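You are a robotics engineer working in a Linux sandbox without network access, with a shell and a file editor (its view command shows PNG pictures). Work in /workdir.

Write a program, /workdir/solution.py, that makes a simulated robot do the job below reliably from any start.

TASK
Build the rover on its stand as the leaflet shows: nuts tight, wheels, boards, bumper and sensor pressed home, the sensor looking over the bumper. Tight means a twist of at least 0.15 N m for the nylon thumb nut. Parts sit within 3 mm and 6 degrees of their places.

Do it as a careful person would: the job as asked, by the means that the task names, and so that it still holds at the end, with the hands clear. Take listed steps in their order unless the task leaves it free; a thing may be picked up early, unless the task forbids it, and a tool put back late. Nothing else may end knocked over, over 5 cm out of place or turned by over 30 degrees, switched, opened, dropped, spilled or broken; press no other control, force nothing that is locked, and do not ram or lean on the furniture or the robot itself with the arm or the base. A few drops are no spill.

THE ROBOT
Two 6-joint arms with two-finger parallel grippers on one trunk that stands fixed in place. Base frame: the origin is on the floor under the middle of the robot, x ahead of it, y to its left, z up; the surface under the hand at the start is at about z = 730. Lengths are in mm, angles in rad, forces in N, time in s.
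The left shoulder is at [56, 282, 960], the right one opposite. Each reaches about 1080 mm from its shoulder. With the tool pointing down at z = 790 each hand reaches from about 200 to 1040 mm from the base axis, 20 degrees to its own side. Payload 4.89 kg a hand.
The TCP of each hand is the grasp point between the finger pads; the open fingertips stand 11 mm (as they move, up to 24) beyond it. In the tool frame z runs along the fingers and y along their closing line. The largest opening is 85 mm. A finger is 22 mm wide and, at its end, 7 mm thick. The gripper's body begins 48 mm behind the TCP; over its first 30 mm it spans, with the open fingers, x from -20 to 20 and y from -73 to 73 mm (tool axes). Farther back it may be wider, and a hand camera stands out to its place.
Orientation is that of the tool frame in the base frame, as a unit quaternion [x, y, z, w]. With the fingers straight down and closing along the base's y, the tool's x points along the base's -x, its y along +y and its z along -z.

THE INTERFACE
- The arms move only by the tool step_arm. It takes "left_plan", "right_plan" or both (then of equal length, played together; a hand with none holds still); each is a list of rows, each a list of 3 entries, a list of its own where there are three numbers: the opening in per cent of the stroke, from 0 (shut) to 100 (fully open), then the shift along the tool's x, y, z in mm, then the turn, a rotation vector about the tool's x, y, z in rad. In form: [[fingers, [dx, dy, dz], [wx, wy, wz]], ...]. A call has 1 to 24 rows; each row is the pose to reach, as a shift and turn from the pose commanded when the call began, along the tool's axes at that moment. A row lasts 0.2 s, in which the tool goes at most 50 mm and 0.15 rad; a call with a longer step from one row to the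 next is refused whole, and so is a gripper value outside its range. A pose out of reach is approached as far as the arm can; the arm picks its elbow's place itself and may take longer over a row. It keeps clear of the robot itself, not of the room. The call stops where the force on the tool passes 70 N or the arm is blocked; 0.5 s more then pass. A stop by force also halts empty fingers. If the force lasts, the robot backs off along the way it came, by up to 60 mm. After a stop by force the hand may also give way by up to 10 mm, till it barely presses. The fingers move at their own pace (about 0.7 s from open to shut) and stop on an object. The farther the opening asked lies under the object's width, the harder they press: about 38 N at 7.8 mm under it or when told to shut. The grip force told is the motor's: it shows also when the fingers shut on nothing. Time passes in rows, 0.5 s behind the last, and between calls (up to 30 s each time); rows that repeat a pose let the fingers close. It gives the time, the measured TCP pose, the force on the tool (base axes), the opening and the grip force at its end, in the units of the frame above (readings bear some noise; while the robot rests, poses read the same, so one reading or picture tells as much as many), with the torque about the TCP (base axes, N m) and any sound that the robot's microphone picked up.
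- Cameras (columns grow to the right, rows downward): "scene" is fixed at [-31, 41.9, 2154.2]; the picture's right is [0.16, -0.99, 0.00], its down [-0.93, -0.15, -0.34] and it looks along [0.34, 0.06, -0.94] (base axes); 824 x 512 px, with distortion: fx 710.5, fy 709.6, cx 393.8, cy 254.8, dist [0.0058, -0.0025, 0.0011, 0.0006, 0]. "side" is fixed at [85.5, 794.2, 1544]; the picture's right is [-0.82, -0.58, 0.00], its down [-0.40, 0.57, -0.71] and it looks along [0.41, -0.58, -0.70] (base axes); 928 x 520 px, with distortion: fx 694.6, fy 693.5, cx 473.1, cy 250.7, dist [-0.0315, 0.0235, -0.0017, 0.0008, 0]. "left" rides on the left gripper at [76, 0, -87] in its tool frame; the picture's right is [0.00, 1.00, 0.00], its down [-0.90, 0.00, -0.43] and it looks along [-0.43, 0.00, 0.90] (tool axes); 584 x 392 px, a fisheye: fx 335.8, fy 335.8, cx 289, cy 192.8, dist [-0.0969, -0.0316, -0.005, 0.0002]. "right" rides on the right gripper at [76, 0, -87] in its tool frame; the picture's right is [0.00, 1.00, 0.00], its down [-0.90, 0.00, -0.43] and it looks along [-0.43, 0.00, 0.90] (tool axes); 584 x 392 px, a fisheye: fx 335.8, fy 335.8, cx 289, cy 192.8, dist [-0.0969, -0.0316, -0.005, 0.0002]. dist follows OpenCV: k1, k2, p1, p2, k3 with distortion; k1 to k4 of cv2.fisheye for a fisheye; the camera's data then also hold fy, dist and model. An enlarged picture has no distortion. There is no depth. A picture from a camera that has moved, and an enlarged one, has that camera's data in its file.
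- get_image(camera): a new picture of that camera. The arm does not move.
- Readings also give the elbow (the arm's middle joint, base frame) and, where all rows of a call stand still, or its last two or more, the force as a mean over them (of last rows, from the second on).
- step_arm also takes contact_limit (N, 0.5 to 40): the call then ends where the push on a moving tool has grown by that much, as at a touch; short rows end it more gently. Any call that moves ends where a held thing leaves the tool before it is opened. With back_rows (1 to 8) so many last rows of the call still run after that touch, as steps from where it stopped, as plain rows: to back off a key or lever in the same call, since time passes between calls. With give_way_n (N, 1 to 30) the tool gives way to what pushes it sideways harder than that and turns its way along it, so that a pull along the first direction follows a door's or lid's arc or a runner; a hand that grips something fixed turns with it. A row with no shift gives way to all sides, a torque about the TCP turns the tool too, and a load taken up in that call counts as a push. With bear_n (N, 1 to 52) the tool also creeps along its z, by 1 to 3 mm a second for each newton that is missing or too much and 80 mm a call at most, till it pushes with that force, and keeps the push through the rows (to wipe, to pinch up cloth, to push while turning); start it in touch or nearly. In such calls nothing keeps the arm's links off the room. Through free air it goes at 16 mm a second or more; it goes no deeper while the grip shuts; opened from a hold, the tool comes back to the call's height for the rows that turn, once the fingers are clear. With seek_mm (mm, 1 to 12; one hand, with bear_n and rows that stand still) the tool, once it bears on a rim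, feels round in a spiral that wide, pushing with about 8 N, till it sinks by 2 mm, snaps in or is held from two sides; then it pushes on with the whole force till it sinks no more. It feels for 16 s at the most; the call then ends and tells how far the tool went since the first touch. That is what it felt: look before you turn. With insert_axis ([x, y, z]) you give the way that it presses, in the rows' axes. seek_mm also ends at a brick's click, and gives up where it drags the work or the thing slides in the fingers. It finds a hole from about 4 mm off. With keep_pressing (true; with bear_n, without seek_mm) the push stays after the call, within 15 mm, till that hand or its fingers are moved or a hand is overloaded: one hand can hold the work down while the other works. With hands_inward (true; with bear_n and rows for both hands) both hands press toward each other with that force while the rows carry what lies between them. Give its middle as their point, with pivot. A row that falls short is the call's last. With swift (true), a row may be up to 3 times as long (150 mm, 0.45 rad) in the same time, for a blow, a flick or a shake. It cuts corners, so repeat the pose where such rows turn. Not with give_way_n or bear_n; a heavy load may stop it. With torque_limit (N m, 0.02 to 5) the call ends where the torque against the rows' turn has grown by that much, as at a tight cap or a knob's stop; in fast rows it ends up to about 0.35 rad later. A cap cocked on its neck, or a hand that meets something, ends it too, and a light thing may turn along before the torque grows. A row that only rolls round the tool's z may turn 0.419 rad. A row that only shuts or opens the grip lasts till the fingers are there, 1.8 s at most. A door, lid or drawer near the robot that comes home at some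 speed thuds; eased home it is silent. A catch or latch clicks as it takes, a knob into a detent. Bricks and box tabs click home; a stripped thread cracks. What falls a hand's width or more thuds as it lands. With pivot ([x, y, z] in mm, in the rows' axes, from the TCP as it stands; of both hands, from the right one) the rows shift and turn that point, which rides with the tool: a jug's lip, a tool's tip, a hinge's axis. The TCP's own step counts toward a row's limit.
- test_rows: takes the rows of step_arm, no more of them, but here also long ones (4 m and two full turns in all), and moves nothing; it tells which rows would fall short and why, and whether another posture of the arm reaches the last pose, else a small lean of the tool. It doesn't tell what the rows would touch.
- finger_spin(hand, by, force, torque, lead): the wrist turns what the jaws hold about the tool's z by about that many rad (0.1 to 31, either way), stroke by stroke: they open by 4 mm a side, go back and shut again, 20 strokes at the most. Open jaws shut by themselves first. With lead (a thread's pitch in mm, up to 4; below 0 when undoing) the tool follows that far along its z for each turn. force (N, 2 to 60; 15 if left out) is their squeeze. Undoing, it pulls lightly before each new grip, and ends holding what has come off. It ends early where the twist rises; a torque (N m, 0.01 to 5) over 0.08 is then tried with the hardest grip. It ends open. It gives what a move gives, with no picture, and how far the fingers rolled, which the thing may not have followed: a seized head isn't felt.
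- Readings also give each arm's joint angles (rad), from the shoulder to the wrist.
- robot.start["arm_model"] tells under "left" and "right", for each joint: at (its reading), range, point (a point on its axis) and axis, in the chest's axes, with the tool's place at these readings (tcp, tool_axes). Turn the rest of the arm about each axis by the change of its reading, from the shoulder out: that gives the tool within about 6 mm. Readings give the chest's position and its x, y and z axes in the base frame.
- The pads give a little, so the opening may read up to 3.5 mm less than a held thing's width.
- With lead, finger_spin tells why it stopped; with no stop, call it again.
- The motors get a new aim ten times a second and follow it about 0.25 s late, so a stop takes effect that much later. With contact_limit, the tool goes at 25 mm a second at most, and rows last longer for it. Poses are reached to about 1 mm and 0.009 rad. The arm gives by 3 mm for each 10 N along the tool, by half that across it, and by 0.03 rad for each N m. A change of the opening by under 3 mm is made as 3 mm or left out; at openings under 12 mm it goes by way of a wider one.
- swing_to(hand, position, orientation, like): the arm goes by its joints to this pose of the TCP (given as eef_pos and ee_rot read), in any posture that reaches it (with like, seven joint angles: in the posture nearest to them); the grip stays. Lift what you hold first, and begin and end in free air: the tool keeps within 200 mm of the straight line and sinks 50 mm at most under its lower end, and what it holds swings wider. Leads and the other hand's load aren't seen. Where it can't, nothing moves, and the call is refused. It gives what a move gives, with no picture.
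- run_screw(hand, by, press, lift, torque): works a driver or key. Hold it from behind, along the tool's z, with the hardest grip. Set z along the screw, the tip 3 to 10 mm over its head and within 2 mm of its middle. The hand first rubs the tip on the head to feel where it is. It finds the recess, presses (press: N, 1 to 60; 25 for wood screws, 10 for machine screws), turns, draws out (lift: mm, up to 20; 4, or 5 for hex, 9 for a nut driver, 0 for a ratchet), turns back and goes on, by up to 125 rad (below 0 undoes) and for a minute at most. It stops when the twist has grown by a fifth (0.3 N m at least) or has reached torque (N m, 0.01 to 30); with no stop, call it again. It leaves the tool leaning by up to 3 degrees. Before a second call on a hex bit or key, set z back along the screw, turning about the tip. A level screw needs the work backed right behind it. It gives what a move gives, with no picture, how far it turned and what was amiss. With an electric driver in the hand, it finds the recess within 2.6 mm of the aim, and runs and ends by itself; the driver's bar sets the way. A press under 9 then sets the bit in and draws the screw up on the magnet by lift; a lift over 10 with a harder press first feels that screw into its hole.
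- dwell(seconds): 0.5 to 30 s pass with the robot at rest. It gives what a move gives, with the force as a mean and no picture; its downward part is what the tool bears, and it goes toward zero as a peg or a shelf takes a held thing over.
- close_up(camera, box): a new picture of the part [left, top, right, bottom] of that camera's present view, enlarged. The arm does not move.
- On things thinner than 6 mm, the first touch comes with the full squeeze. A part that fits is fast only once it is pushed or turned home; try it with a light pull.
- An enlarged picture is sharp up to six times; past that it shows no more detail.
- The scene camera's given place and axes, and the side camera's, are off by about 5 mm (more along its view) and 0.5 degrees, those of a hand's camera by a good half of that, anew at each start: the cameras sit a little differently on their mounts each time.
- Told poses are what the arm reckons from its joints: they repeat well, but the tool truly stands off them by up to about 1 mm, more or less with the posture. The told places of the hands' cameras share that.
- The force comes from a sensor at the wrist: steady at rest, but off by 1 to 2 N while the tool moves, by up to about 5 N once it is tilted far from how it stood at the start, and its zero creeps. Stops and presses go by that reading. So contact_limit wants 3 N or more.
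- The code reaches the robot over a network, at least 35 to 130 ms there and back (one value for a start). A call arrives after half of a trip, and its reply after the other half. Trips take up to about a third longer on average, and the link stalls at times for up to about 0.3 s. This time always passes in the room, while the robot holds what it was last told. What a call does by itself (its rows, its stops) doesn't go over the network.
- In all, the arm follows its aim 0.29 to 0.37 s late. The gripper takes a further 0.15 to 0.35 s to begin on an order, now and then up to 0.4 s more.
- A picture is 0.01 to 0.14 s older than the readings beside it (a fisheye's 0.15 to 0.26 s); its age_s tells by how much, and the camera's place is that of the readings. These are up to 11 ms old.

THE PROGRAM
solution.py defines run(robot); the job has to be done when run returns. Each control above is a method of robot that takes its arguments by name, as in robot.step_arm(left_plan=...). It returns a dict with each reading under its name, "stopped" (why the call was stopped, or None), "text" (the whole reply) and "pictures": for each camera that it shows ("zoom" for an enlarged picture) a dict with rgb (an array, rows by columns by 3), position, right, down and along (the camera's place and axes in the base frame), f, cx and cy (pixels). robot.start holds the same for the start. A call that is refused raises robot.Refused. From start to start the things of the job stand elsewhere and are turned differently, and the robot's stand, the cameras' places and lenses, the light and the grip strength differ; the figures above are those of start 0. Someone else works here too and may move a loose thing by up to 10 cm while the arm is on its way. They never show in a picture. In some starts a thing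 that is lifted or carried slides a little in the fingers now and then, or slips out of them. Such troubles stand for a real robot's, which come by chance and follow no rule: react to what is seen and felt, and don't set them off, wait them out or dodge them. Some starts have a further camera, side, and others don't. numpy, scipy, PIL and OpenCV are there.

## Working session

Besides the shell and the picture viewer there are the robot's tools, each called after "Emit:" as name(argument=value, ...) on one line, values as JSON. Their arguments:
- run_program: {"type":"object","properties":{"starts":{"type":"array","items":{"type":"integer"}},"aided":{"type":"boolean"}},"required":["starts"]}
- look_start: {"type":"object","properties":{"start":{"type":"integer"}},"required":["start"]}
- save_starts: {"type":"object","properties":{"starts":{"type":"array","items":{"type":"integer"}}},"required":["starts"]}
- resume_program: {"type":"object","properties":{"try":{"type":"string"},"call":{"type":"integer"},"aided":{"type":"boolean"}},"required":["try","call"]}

Start 0 reads:
time_s: 0.0
left_eef_pos: [590.9, 272.5, 1081.9]
left_ee_rot: [0.0, 1.0, 0.0, 0.0]
left_ft_force: [0.0, 0.0, 0.0]
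left_moment: [0.0, 0.0, 0.0]
left_opening: 85.2
left_grip_force: 0.0
left_joint angles: [0.026, 0.11, 0.0, 1.611, 1.721, 1.571, 0.026]
left_elbow: [107.1, 412.2, 1382.1]
right_eef_pos: [538.2, -154.4, 1101.9]
right_ee_rot: [0.0, 1.0, -0.001, -0.001]
right_ft_force: [0.0, 0.0, 0.0]
right_moment: [0.0, 0.0, 0.0]
right_opening: 85.2
right_grip_force: 0.1
right_joint angles: [0.26, 0.096, 0.0, 1.574, 1.669, 1.571, 0.26]
right_elbow: [97.8, -402.9, 1383.1]
chest position: [0.1, 0.1, 960.1]
chest axes: [[1.0, 0.0, 0.0], [0.0, 1.0, 0.0], [0.0, 0.0, 1.0]]
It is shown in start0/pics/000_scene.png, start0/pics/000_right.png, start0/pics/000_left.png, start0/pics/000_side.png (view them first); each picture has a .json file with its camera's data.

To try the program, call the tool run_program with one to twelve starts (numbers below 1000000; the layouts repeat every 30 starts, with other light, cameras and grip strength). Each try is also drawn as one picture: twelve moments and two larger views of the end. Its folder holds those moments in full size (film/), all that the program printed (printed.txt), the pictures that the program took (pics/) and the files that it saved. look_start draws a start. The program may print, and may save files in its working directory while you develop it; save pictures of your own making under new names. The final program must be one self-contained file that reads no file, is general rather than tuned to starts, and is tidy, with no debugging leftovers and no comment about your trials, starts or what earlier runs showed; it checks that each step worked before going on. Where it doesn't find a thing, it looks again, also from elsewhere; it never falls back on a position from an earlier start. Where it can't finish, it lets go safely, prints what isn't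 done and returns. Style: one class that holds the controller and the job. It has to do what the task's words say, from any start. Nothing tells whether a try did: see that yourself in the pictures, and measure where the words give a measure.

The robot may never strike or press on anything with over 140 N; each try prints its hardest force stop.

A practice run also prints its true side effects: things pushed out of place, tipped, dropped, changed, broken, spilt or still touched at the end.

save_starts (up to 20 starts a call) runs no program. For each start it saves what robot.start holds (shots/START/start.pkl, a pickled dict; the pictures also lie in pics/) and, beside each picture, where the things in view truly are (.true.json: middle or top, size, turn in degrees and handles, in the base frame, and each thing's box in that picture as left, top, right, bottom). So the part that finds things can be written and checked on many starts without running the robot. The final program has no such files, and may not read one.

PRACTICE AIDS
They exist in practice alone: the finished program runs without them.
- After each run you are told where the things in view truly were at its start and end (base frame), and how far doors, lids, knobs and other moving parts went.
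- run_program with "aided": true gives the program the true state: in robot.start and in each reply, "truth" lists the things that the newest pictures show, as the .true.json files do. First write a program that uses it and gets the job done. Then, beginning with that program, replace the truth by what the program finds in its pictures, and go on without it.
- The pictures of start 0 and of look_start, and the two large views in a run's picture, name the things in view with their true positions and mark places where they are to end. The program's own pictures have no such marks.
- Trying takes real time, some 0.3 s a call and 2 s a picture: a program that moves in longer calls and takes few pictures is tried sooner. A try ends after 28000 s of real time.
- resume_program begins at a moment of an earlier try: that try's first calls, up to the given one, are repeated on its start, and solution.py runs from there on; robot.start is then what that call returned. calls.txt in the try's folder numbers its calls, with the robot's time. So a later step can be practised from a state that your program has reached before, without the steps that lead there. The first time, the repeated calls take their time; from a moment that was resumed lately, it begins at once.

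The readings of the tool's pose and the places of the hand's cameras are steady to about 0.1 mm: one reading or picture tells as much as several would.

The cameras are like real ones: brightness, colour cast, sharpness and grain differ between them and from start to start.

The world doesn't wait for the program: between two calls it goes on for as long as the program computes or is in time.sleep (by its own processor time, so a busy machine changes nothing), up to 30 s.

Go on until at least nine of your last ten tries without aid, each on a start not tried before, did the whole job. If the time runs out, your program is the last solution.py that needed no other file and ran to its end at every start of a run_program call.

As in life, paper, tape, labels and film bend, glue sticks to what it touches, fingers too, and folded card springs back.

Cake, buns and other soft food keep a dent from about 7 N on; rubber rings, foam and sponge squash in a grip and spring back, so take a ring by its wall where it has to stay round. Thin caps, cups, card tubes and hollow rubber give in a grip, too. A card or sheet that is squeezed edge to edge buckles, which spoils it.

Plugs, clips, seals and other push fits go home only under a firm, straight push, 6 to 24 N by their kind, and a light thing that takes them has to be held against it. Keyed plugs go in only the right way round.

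```bash
cd /workdir; ls -laR . | head -60; for f in start0/pics/*.json; do echo $f; cat $f; echo; done; nproc; free -g; python3 -V; pip list 2>/dev/null
```

```text
.:
total 16
drwxr-xr-x  4 agent agent 4096 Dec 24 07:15 .
drwxr-xr-x 22 root  root  4096 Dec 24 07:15 ..
drwxr-xr-x  2 agent agent 4096 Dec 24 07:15 pics
drwxr-xr-x  3 agent agent 4096 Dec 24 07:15 start0

./pics:
total 8
drwxr-xr-x 2 agent agent 4096 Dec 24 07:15 .
drwxr-xr-x 4 agent agent 4096 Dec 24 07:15 ..

./start0:
total 12
drwxr-xr-x 3 agent agent 4096 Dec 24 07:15 .
drwxr-xr-x 4 agent agent 4096 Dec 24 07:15 ..
drwxr-xr-x 2 agent agent 4096 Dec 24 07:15 pics

./start0/pics:
total 1976
drwxr-xr-x 2 agent agent   4096 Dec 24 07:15 .
drwxr-xr-x 3 agent agent   4096 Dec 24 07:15 ..
-rw-r--r-- 1 agent agent    272 Jan  1  1970 000_left.json
-rw-r--r-- 1 agent agent 315905 Jan  1  1970 000_left.png
-rw-r--r-- 1 agent agent    269 Jan  1  1970 000_right.json
-rw-r--r-- 1 agent agent 301404 Jan  1  1970 000_right.png
-rw-r--r-- 1 agent agent    271 Jan  1  1970 000_scene.json
-rw-r--r-- 1 agent agent 672181 Jan  1  1970 000_scene.png
-rw-r--r-- 1 agent agent    274 Jan  1  1970 000_side.json
-rw-r--r-- 1 agent agent 697117 Jan  1  1970 000_side.png
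start0/pics/000_left.json
{"position": [514.8, 273.3, 1169.3], "right": [0.0004, 1.0, -0.0002], "down": [0.9025, -0.0003, 0.4307], "along": [0.4307, -0.0004, -0.9025], "f": 335.8, "cx": 289.0, "cy": 192.8, "fy": 335.8, "dist": [-0.0969, -0.0316, -0.005, 0.0002], "model": "fisheye", "age_s": 0.165}
start0/pics/000_right.json
{"position": [461.5, -154.1, 1188.3], "right": [0.0001, 1.0, -0.0014], "down": [0.9033, 0.0005, 0.429], "along": [0.429, -0.0013, -0.9033], "f": 335.8, "cx": 289.0, "cy": 192.8, "fy": 335.8, "dist": [-0.0969, -0.0316, -0.005, 0.0002], "model": "fisheye", "age_s": 0.18}
start0/pics/000_scene.json
{"position": [-31.0, 41.9, 2154.2], "right": [0.1626, -0.9867, 0.0], "down": [-0.9275, -0.1528, -0.3413], "along": [0.3367, 0.0555, -0.94], "f": 710.5, "cx": 393.8, "cy": 254.8, "fy": 709.6, "dist": [0.0058, -0.0025, 0.0011, 0.0006, 0], "model": "radial", "age_s": 0.128}
start0/pics/000_side.json
{"position": [85.5, 794.2, 1544.0], "right": [-0.8174, -0.576, 0.0], "down": [-0.4034, 0.5724, -0.7139], "along": [0.4112, -0.5835, -0.7003], "f": 694.6, "cx": 473.1, "cy": 250.7, "fy": 693.5, "dist": [-0.0315, 0.0235, -0.0017, 0.0008, 0], "model": "radial", "age_s": 0.121}
2
               total        used        free      shared  buff/cache   available
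Mem:               3           0           3           0           0           3
Swap:              0           0           0
Python 3.13.15
```

View /workdir/start0/pics/000_scene.png

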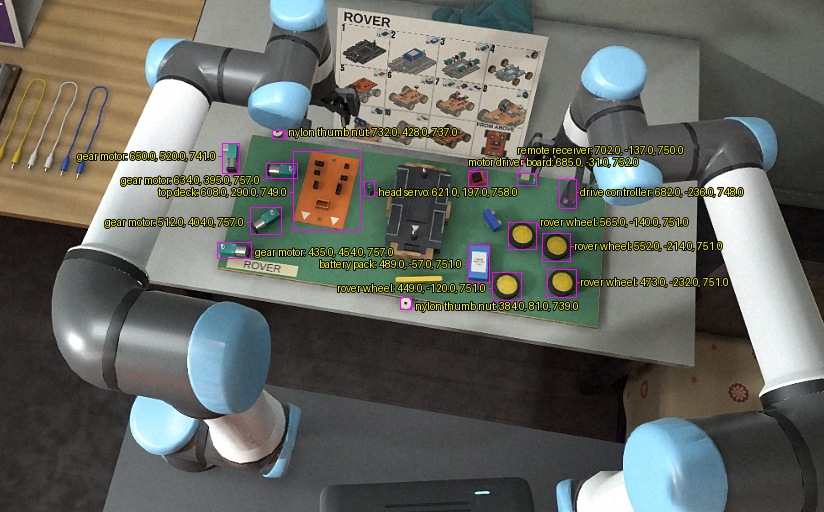

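View /workdir/start0/pics/000_side.png

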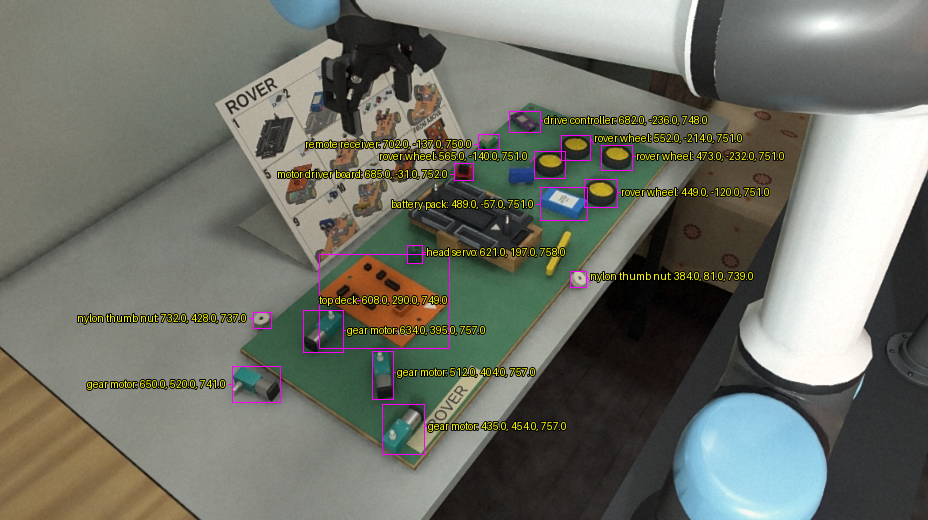

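View /workdir/start0/pics/000_left.png

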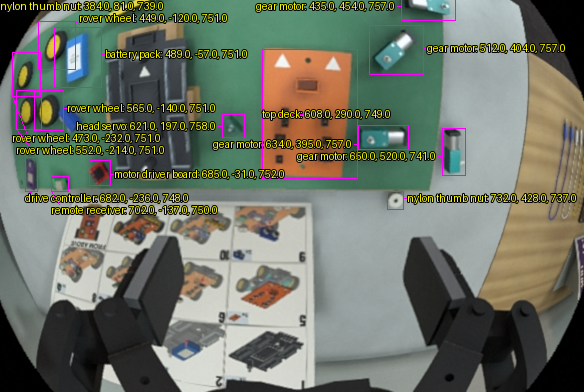

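View /workdir/start0/pics/000_right.png

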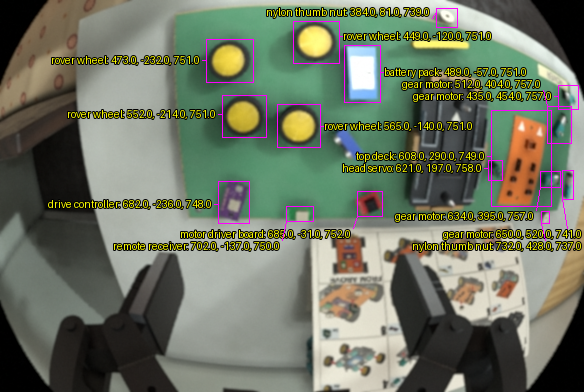

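Emit:
save_starts(starts=[0,1,2,3,4,5,6,7,8,9,10,11,12,13,14])

```text
shots/0: start.pkl, pics/000_scene.true.json, pics/000_right.true.json, pics/000_left.true.json, pics/000_side.true.json
shots/1: start.pkl, pics/000_scene.true.json, pics/000_right.true.json, pics/000_left.true.json, pics/000_side.true.json
shots/2: start.pkl, pics/000_scene.true.json, pics/000_right.true.json, pics/000_left.true.json, pics/000_side.true.json
shots/3: start.pkl, pics/000_scene.true.json, pics/000_right.true.json, pics/000_left.true.json, pics/000_side.true.json
shots/4: start.pkl, pics/000_scene.true.json, pics/000_right.true.json, pics/000_left.true.json, pics/000_side.true.json
shots/5: start.pkl, pics/000_scene.true.json, pics/000_right.true.json, pics/000_left.true.json, pics/000_side.true.json
shots/6: start.pkl, pics/000_scene.true.json, pics/000_right.true.json, pics/000_left.true.json, pics/000_side.true.json
shots/7: start.pkl, pics/000_scene.true.json, pics/000_right.true.json, pics/000_left.true.json, pics/000_side.true.json
shots/8: start.pkl, pics/000_scene.true.json, pics/000_right.true.json, pics/000_left.true.json, pics/000_side.true.json
shots/9: start.pkl, pics/000_scene.true.json, pics/000_right.true.json, pics/000_left.true.json, pics/000_side.true.json
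shots/10: start.pkl, pics/000_scene.true.json, pics/000_right.true.json, pics/000_left.true.json, pics/000_side.true.json
shots/11: start.pkl, pics/000_scene.true.json, pics/000_right.true.json, pics/000_left.true.json, pics/000_side.true.json
shots/12: start.pkl, pics/000_scene.true.json, pics/000_right.true.json, pics/000_left.true.json, pics/000_side.true.json
shots/13: start.pkl, pics/000_scene.true.json, pics/000_right.true.json, pics/000_left.true.json, pics/000_side.true.json
shots/14: start.pkl, pics/000_scene.true.json, pics/000_right.true.json, pics/000_left.true.json, pics/000_side.true.json
```

```bash
cd /workdir; python3 -c "
import numpy, scipy, PIL, cv2
print(numpy.__version__, scipy.__version__, PIL.__version__, cv2.__version__)
"; python3 -c "import matplotlib" ; python3 -c "import sklearn"; python3 -c "import torch"; which gcc g++ cc; df -h /workdir; ls -R shots | head -30
```

```text
2.3.5 1.16.1 12.3.0 4.12.0
Filesystem      Size  Used Avail Use% Mounted on
/dev/vda        252G  1.4G   80G   2% /
shots:
0
1
10
11
12
13
14
2
3
4
5
6
7
8
9

shots/0:
pics
start.pkl

shots/0/pics:
000_left.json
000_left.png
000_left.true.json
000_right.json
000_right.png
000_right.true.json
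000_scene.json
000_scene.pngTraceback (most recent call last):
  File "<string>", line 1, in <module>
    import matplotlib
ModuleNotFoundError: No module named 'matplotlib'
Traceback (most recent call last):
  File "<string>", line 1, in <module>
    import sklearn
ModuleNotFoundError: No module named 'sklearn'
Traceback (most recent call last):
  File "<string>", line 1, in <module>
    import torch
ModuleNotFoundError: No module named 'torch'
which: no gcc in (/usr/local/sbin:/usr/local/bin:/usr/sbin:/usr/bin:/sbin:/bin)
which: no g++ in (/usr/local/sbin:/usr/local/bin:/usr/sbin:/usr/bin:/sbin:/bin)
which: no cc in (/usr/local/sbin:/usr/local/bin:/usr/sbin:/usr/bin:/sbin:/bin)
```

Emit:
save_starts(starts=[15,16,17,18,19])

```text
shots/15: start.pkl, pics/000_scene.true.json, pics/000_right.true.json, pics/000_left.true.json, pics/000_side.true.json
shots/16: start.pkl, pics/000_scene.true.json, pics/000_right.true.json, pics/000_left.true.json, pics/000_side.true.json
shots/17: start.pkl, pics/000_scene.true.json, pics/000_right.true.json, pics/000_left.true.json, pics/000_side.true.json
shots/18: start.pkl, pics/000_scene.true.json, pics/000_right.true.json, pics/000_left.true.json, pics/000_side.true.json
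shots/19: start.pkl, pics/000_scene.true.json, pics/000_right.true.json, pics/000_left.true.json, pics/000_side.true.json
```

```bash
cd /workdir; cat shots/0/pics/000_scene.true.json; echo; python3 -c "
import pickle
d=pickle.load(open('shots/0/start.pkl','rb'))
for k,v in d.items():
    if k=='pictures':
        for c,p in v.items(): print(c,{a:(b if a!='rgb' else b.shape) for a,b in p.items()})
    else: print(k,':',v)
"
```

```text
{"time_s": 0.0, "things": [{"name": "battery pack", "centre": [489.0, -57.0, 751.0], "size": [38.0, 72.0, 20.0], "yaw": -86.0, "tilt": 0, "foot_top_z": [741.0, 760.0], "box": [468, 245, 489, 282]}, {"name": "gear motor", "centre": [435.0, 454.0, 757.0], "size": [64.0, 22.0, 33.0], "yaw": -87.0, "tilt": 0, "foot_top_z": [741.0, 774.0], "box": [217, 242, 251, 258]}, {"name": "gear motor", "centre": [634.0, 395.0, 757.0], "size": [64.0, 22.0, 33.0], "yaw": 94.0, "tilt": 0, "foot_top_z": [741.0, 774.0], "box": [266, 163, 297, 178]}, {"name": "gear motor", "centre": [512.0, 404.0, 757.0], "size": [64.0, 22.0, 33.0], "yaw": 136.0, "tilt": 0, "foot_top_z": [741.0, 774.0], "box": [250, 207, 281, 234]}, {"name": "gear motor", "centre": [650.0, 520.0, 741.0], "size": [64.0, 22.0, 33.0], "yaw": -171.0, "tilt": 90, "foot_top_z": [730.0, 752.0], "box": [222, 143, 239, 173]}, {"name": "top deck", "centre": [608.0, 290.0, 749.0], "size": [110.0, 172.0, 16.0], "yaw": -92.0, "tilt": 0, "foot_top_z": [741.0, 757.0], "box": [293, 151, 360, 230]}, {"name": "head servo", "centre": [621.0, 197.0, 758.0], "size": [23.0, 12.0, 35.0], "yaw": 40.0, "tilt": 0, "foot_top_z": [741.0, 776.0], "box": [364, 181, 374, 196]}, {"name": "rover wheel", "centre": [449.0, -120.0, 751.0], "size": [56.0, 55.0, 20.0], "yaw": 2.0, "tilt": 0, "foot_top_z": [741.0, 761.0], "box": [492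, 272, 521, 300]}, {"name": "rover wheel", "centre": [473.0, -232.0, 751.0], "size": [56.0, 55.0, 20.0], "yaw": -90.0, "tilt": 0, "foot_top_z": [741.0, 761.0], "box": [547, 269, 576, 297]}, {"name": "rover wheel", "centre": [565.0, -140.0, 751.0], "size": [56.0, 55.0, 20.0], "yaw": -90.0, "tilt": 0, "foot_top_z": [741.0, 761.0], "box": [508, 222, 536, 249]}, {"name": "rover wheel", "centre": [552.0, -214.0, 751.0], "size": [56.0, 55.0, 20.0], "yaw": -84.0, "tilt": 0, "foot_top_z": [741.0, 761.0], "box": [542, 233, 570, 261]}, {"name": "nylon thumb nut", "centre": [732.0, 428.0, 737.0], "size": [23.0, 22.0, 14.0], "yaw": 147.0, "tilt": 0, "foot_top_z": [730.0, 744.0], "box": [272, 130, 284, 138]}, {"name": "nylon thumb nut", "centre": [384.0, 81.0, 739.0], "size": [23.0, 22.0, 14.0], "yaw": 109.0, "tilt": 32, "foot_top_z": [727.0, 752.0], "box": [400, 297, 411, 309]}, {"name": "drive controller", "centre": [682.0, -236.0, 748.0], "size": [62.0, 32.0, 13.0], "yaw": -20.0, "tilt": 0, "foot_top_z": [741.0, 754.0], "box": [559, 179, 576, 208]}, {"name": "motor driver board", "centre": [685.0, -31.0, 752.0], "size": [30.0, 34.0, 22.0], "yaw": 26.0, "tilt": 0, "foot_top_z": [741.0, 763.0], "box": [468, 171, 487, 186]}, {"name": "remote receiver", "centre": [702.0, -137.0, 750.0], "size": [24.0, 40.0, 18.0], "yaw": -1.0, "tilt": 0, "foot_top_z": [741.0, 759.0], "box": [517, 173, 536, 185]}]}
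stopped : None
text : time_s: 0.0
left_eef_pos: [590.9, 272.5, 1081.9]
left_ee_rot: [0.0, 1.0, 0.0, 0.0]
left_ft_force: [0.0, 0.0, 0.0]
left_moment: [0.0, 0.0, 0.0]
left_opening: 85.2
left_grip_force: 0.0
left_joint angles: [0.026, 0.11, 0.0, 1.611, 1.721, 1.571, 0.026]
left_elbow: [107.1, 412.2, 1382.1]
right_eef_pos: [538.2, -154.4, 1101.9]
right_ee_rot: [0.0, 1.0, -0.001, -0.001]
right_ft_force: [0.0, 0.0, 0.0]
right_moment: [0.0, 0.0, 0.0]
right_opening: 85.2
right_grip_force: 0.1
right_joint angles: [0.26, 0.096, 0.0, 1.574, 1.669, 1.571, 0.26]
right_elbow: [97.8, -402.9, 1383.1]
chest position: [0.1, 0.1, 960.1]
chest axes: [[1.0, 0.0, 0.0], [0.0, 1.0, 0.0], [0.0, 0.0, 1.0]]
time_s : 0.0
left_eef_pos : [590.9, 272.5, 1081.9]
left_ee_rot : [0.0, 1.0, 0.0, 0.0]
left_ft_force : [0.0, 0.0, 0.0]
left_moment : [0.0, 0.0, 0.0]
left_opening : 85.2
left_grip_force : 0.0
left_joint angles : [0.026, 0.11, 0.0, 1.611, 1.721, 1.571, 0.026]
left_elbow : [107.1, 412.2, 1382.1]
right_eef_pos : [538.2, -154.4, 1101.9]
right_ee_rot : [0.0, 1.0, -0.001, -0.001]
right_ft_force : [0.0, 0.0, 0.0]
right_moment : [0.0, 0.0, 0.0]
right_opening : 85.2
right_grip_force : 0.1
right_joint angles : [0.26, 0.096, 0.0, 1.574, 1.669, 1.571, 0.26]
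right_elbow : [97.8, -402.9, 1383.1]
chest position : [0.1, 0.1, 960.1]
chest axes : [[1.0, 0.0, 0.0], [0.0, 1.0, 0.0], [0.0, 0.0, 1.0]]
scene {'position': array([ -31. ,   41.9, 2154.2]), 'right': array([ 0.1626, -0.9867,  0.    ]), 'down': array([-0.9275, -0.1528, -0.3413]), 'along': array([ 0.3367,  0.0555, -0.94  ]), 'f': 710.5, 'cx': 393.8, 'cy': 254.8, 'fy': 709.6, 'dist': array([ 0.0058, -0.0025,  0.0011,  0.0006,  0.    ]), 'model': 'radial', 'age_s': 0.128, 'rgb': (512, 824, 3)}
right {'position': array([ 461.5, -154.1, 1188.3]), 'right': array([ 1.0e-04,  1.0e+00, -1.4e-03]), 'down': array([9.033e-01, 5.000e-04, 4.290e-01]), 'along': array([ 0.429 , -0.0013, -0.9033]), 'f': 335.8, 'cx': 289.0, 'cy': 192.8, 'fy': 335.8, 'dist': array([-0.0969, -0.0316, -0.005 ,  0.0002]), 'model': 'fisheye', 'age_s': 0.18, 'rgb': (392, 584, 3)}
left {'position': array([ 514.8,  273.3, 1169.3]), 'right': array([ 4.e-04,  1.e+00, -2.e-04]), 'down': array([ 9.025e-01, -3.000e-04,  4.307e-01]), 'along': array([ 4.307e-01, -4.000e-04, -9.025e-01]), 'f': 335.8, 'cx': 289.0, 'cy': 192.8, 'fy': 335.8, 'dist': array([-0.0969, -0.0316, -0.005 ,  0.0002]), 'model': 'fisheye', 'age_s': 0.165, 'rgb': (392, 584, 3)}
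side {'position': array([  85.5,  794.2, 1544. ]), 'right': array([-0.8174, -0.576 ,  0.    ]), 'down': array([-0.4034,  0.5724, -0.7139]), 'along': array([ 0.4112, -0.5835, -0.7003]), 'f': 694.6, 'cx': 473.1, 'cy': 250.7, 'fy': 693.5, 'dist': array([-0.0315,  0.0235, -0.0017,  0.0008,  0.    ]), 'model': 'radial', 'age_s': 0.121, 'rgb': (520, 928, 3)}
arm_model : {'left': {'at': [0.02548, 0.11065, 0.0, 1.61007, 1.72089, 1.57062, 0.02583], 'range': [[-2.96706, 2.96706], [-1.65806, 1.95477], [0.0, 0.0], [0.03491, 2.86234], [-1.15192, 4.76475], [-2.96706, 2.96706], [-3.05433, 3.05433]], 'point': [[60.0, 420.0, 0.0], [56.5, 282.0, 0.0], [56.5, 282.0, 0.0], [106.7, 411.8, 422.4], [494.2, 402.0, 363.9], [491.0, 275.0, 363.9], [591.0, 272.5, 263.9]], 'axis': [[0.0, 0.0, -1.0], [0.0254, 0.9997, 0.0], [0.0, 0.0, 0.0], [0.0254, 0.9997, 0.0], [-0.0254, -0.9997, 0.0], [0.9997, -0.0254, 0.0002], [-0.0002, 0.0001, 1.0]], 'slides': [False, False, False, False, False, False, False], 'tcp': [591.0, 272.4, 121.8], 'tool_axes': [[-1.0, -0.0005, -0.0002], [-0.0005, 1.0, -0.0001], [0.0002, -0.0001, -1.0]]}, 'right': {'at': [0.26023, 0.09617, 0.0, 1.57394, 1.66819, 1.57167, 0.25936], 'range': [[-2.96706, 2.96706], [-1.65806, 1.95477], [0.0, 0.0], [0.03491, 2.86234], [-1.15192, 4.76475], [-2.96706, 2.96706], [-3.05433, 3.05433]], 'point': [[60.0, -420.0, 0.0], [24.5, -286.6, 0.0], [24.5, -286.6, 0.0], [97.7, -402.7, 423.0], [474.6, -302.4, 384.1], [441.9, -179.7, 384.1], [538.4, -154.1, 284.0]], 'axis': [[0.0, 0.0, 1.0], [-0.2572, 0.9664, 0.0], [0.0, 0.0, 0.0], [-0.2572, 0.9664, 0.0], [0.2572, -0.9664, 0.0], [-0.9664, -0.2572, 0.0019], [-0.0016, -0.0012, -1.0]], 'slides': [False, False, False, False, False, False, False], 'tcp': [538.2, -154.3, 141.9], 'tool_axes': [[-1.0, -0.0008, 0.0016], [-0.0008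, 1.0, -0.0012], [-0.0016, -0.0012, -1.0]]}}
```

Emit:
save_starts(starts=[20,21,22,23,24,25,26,27,28,29])

```text
shots/20: start.pkl, pics/000_scene.true.json, pics/000_right.true.json, pics/000_left.true.json, pics/000_side.true.json
shots/21: start.pkl, pics/000_scene.true.json, pics/000_right.true.json, pics/000_left.true.json, pics/000_side.true.json
shots/22: start.pkl, pics/000_scene.true.json, pics/000_right.true.json, pics/000_left.true.json, pics/000_side.true.json
shots/23: start.pkl, pics/000_scene.true.json, pics/000_right.true.json, pics/000_left.true.json, pics/000_side.true.json
shots/24: start.pkl, pics/000_scene.true.json, pics/000_right.true.json, pics/000_left.true.json, pics/000_side.true.json
shots/25: start.pkl, pics/000_scene.true.json, pics/000_right.true.json, pics/000_left.true.json, pics/000_side.true.json
shots/26: start.pkl, pics/000_scene.true.json, pics/000_right.true.json, pics/000_left.true.json, pics/000_side.true.json
shots/27: start.pkl, pics/000_scene.true.json, pics/000_right.true.json, pics/000_left.true.json, pics/000_side.true.json
shots/28: start.pkl, pics/000_scene.true.json, pics/000_right.true.json, pics/000_left.true.json, pics/000_side.true.json
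shots/29: start.pkl, pics/000_scene.true.json, pics/000_right.true.json, pics/000_left.true.json, pics/000_side.true.json
```

```bash
cd /workdir; mkdir -p v; cat > /tmp/m.py <<'E'
import pickle,cv2,numpy as np,json
for g in range(5):
    ims=[]
    for s in range(g*4,g*4+4):
        d=pickle.load(open(f'shots/{s}/start.pkl','rb'))
        im=d['pictures']['scene']['rgb'][:,:,::-1].copy()
        cv2.putText(im,str(s)+str(list(d['pictures'])),(5,20),0,.6,(0,255,255),2)
        print(s,im.shape,d['pictures']['scene']['position'],d['left_eef_pos'],d['right_eef_pos'],d['chest position'],d['pictures']['left']['rgb'].shape,d['pictures']['left']['f'],d['pictures']['left']['model'])
        ims.append(cv2.resize(im,(824,512)))
    cv2.imwrite(f'v/m{g}.png',np.vstack([np.hstack(ims[:2]),np.hstack(ims[2:])]))
E
python3 /tmp/m.py
```

```text
0 (512, 824, 3) [ -31.    41.9 2154.2] [590.9, 272.5, 1081.9] [538.2, -154.4, 1101.9] [0.1, 0.1, 960.1] (392, 584, 3) 335.8 fisheye
1 (512, 824, 3) [ 297.4 -103.3 1882.3] [549.0, 110.0, 1041.0] [576.4, -398.7, 1070.3] [0.1, 0.2, 960.1] (392, 584, 3) 335.8 fisheye
2 (512, 824, 3) [ 898.7 -230.6 2133.1] [553.6, 88.5, 1031.0] [523.6, -289.0, 1042.0] [-0.0, -0.1, 960.0] (392, 584, 3) 335.8 fisheye
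3 (512, 824, 3) [ 190.4   67.1 1821.4] [635.8, 175.5, 1028.8] [515.2, -220.4, 1041.5] [0.2, -0.2, 960.1] (392, 584, 3) 335.8 fisheye
4 (512, 824, 3) [ 381.7   39.9 1876. ] [576.3, 308.9, 1104.6] [643.2, -238.1, 1055.4] [-0.1, 0.0, 959.9] (392, 584, 3) 335.8 fisheye
5 (512, 824, 3) [ 849.4  209.2 2179.6] [527.1, 191.0, 1058.6] [530.1, -182.3, 1069.8] [-0.1, 0.1, 960.0] (392, 584, 3) 335.8 fisheye
6 (512, 824, 3) [ 561.5  271.3 1860.9] [521.0, 205.8, 1021.2] [575.6, -171.0, 1007.1] [-0.2, -0.0, 959.9] (392, 584, 3) 335.8 fisheye
7 (512, 824, 3) [ 166.5  108.9 1839.6] [626.7, 308.6, 1112.0] [522.1, -201.3, 1063.0] [0.0, 0.2, 960.1] (392, 584, 3) 335.8 fisheye
8 (512, 824, 3) [ 258.8  -12.1 1885.1] [543.6, 138.3, 1008.2] [708.6, -372.6, 1020.4] [-0.1, 0.1, 960.1] (392, 584, 3) 335.8 fisheye
9 (512, 824, 3) [ 219.3 -187.9 1831.5] [578.8, 253.5, 1049.7] [644.4, -208.3, 1067.4] [-0.2, -0.1, 960.0] (392, 584, 3) 335.8 fisheye
10 (512, 824, 3) [ 128.2    5.6 1816.7] [545.4, 130.1, 1107.0] [647.3, -475.3, 1082.8] [0.1, -0.2, 960.1] (392, 584, 3) 335.8 fisheye
11 (512, 824, 3) [ 183.4 -147.3 1859.5] [542.2, 141.1, 1113.5] [668.6, -292.3, 1021.1] [-0.0, 0.0, 959.9] (392, 584, 3) 335.8 fisheye
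12 (512, 824, 3) [ 207.7 -170.6 2188.6] [558.9, 38.1, 1018.5] [581.2, -411.4, 1070.9] [0.1, -0.0, 960.1] (392, 584, 3) 335.8 fisheye
13 (512, 824, 3) [ 949.1  -96.4 2146.5] [595.2, 48.8, 1043.5] [474.7, -401.2, 1113.8] [-0.1, 0.0, 960.2] (392, 584, 3) 335.8 fisheye
14 (512, 824, 3) [  57.4 -402.9 2117.6] [555.4, 73.6, 1094.6] [595.0, -518.7, 1084.6] [-0.1, -0.0, 959.9] (392, 584, 3) 335.8 fisheye
15 (512, 824, 3) [ 196.7  -38.5 1885.6] [593.6, 90.0, 1045.0] [681.3, -363.5, 1040.7] [0.1, -0.0, 960.0] (392, 584, 3) 335.8 fisheye
16 (512, 824, 3) [ 245.3  -51.5 1819.2] [658.5, 258.1, 1033.6] [634.0, -293.7, 1070.6] [0.2, -0.1, 960.1] (392, 584, 3) 335.8 fisheye
17 (512, 824, 3) [ 159.5  236.1 1844.1] [614.0, 265.1, 1070.9] [524.8, -196.6, 1078.1] [0.1, 0.2, 960.0] (392, 584, 3) 335.8 fisheye
18 (512, 824, 3) [ 932.9  394.3 2150.8] [515.7, 219.8, 1095.2] [540.2, -149.6, 1053.2] [-0.0, 0.0, 960.1] (392, 584, 3) 335.8 fisheye
19 (512, 824, 3) [ 142.3   93.7 1808.5] [611.7, 305.3, 1079.8] [563.5, -215.3, 1076.6] [-0.1, 0.1, 960.1] (392, 584, 3) 335.8 fisheye
```

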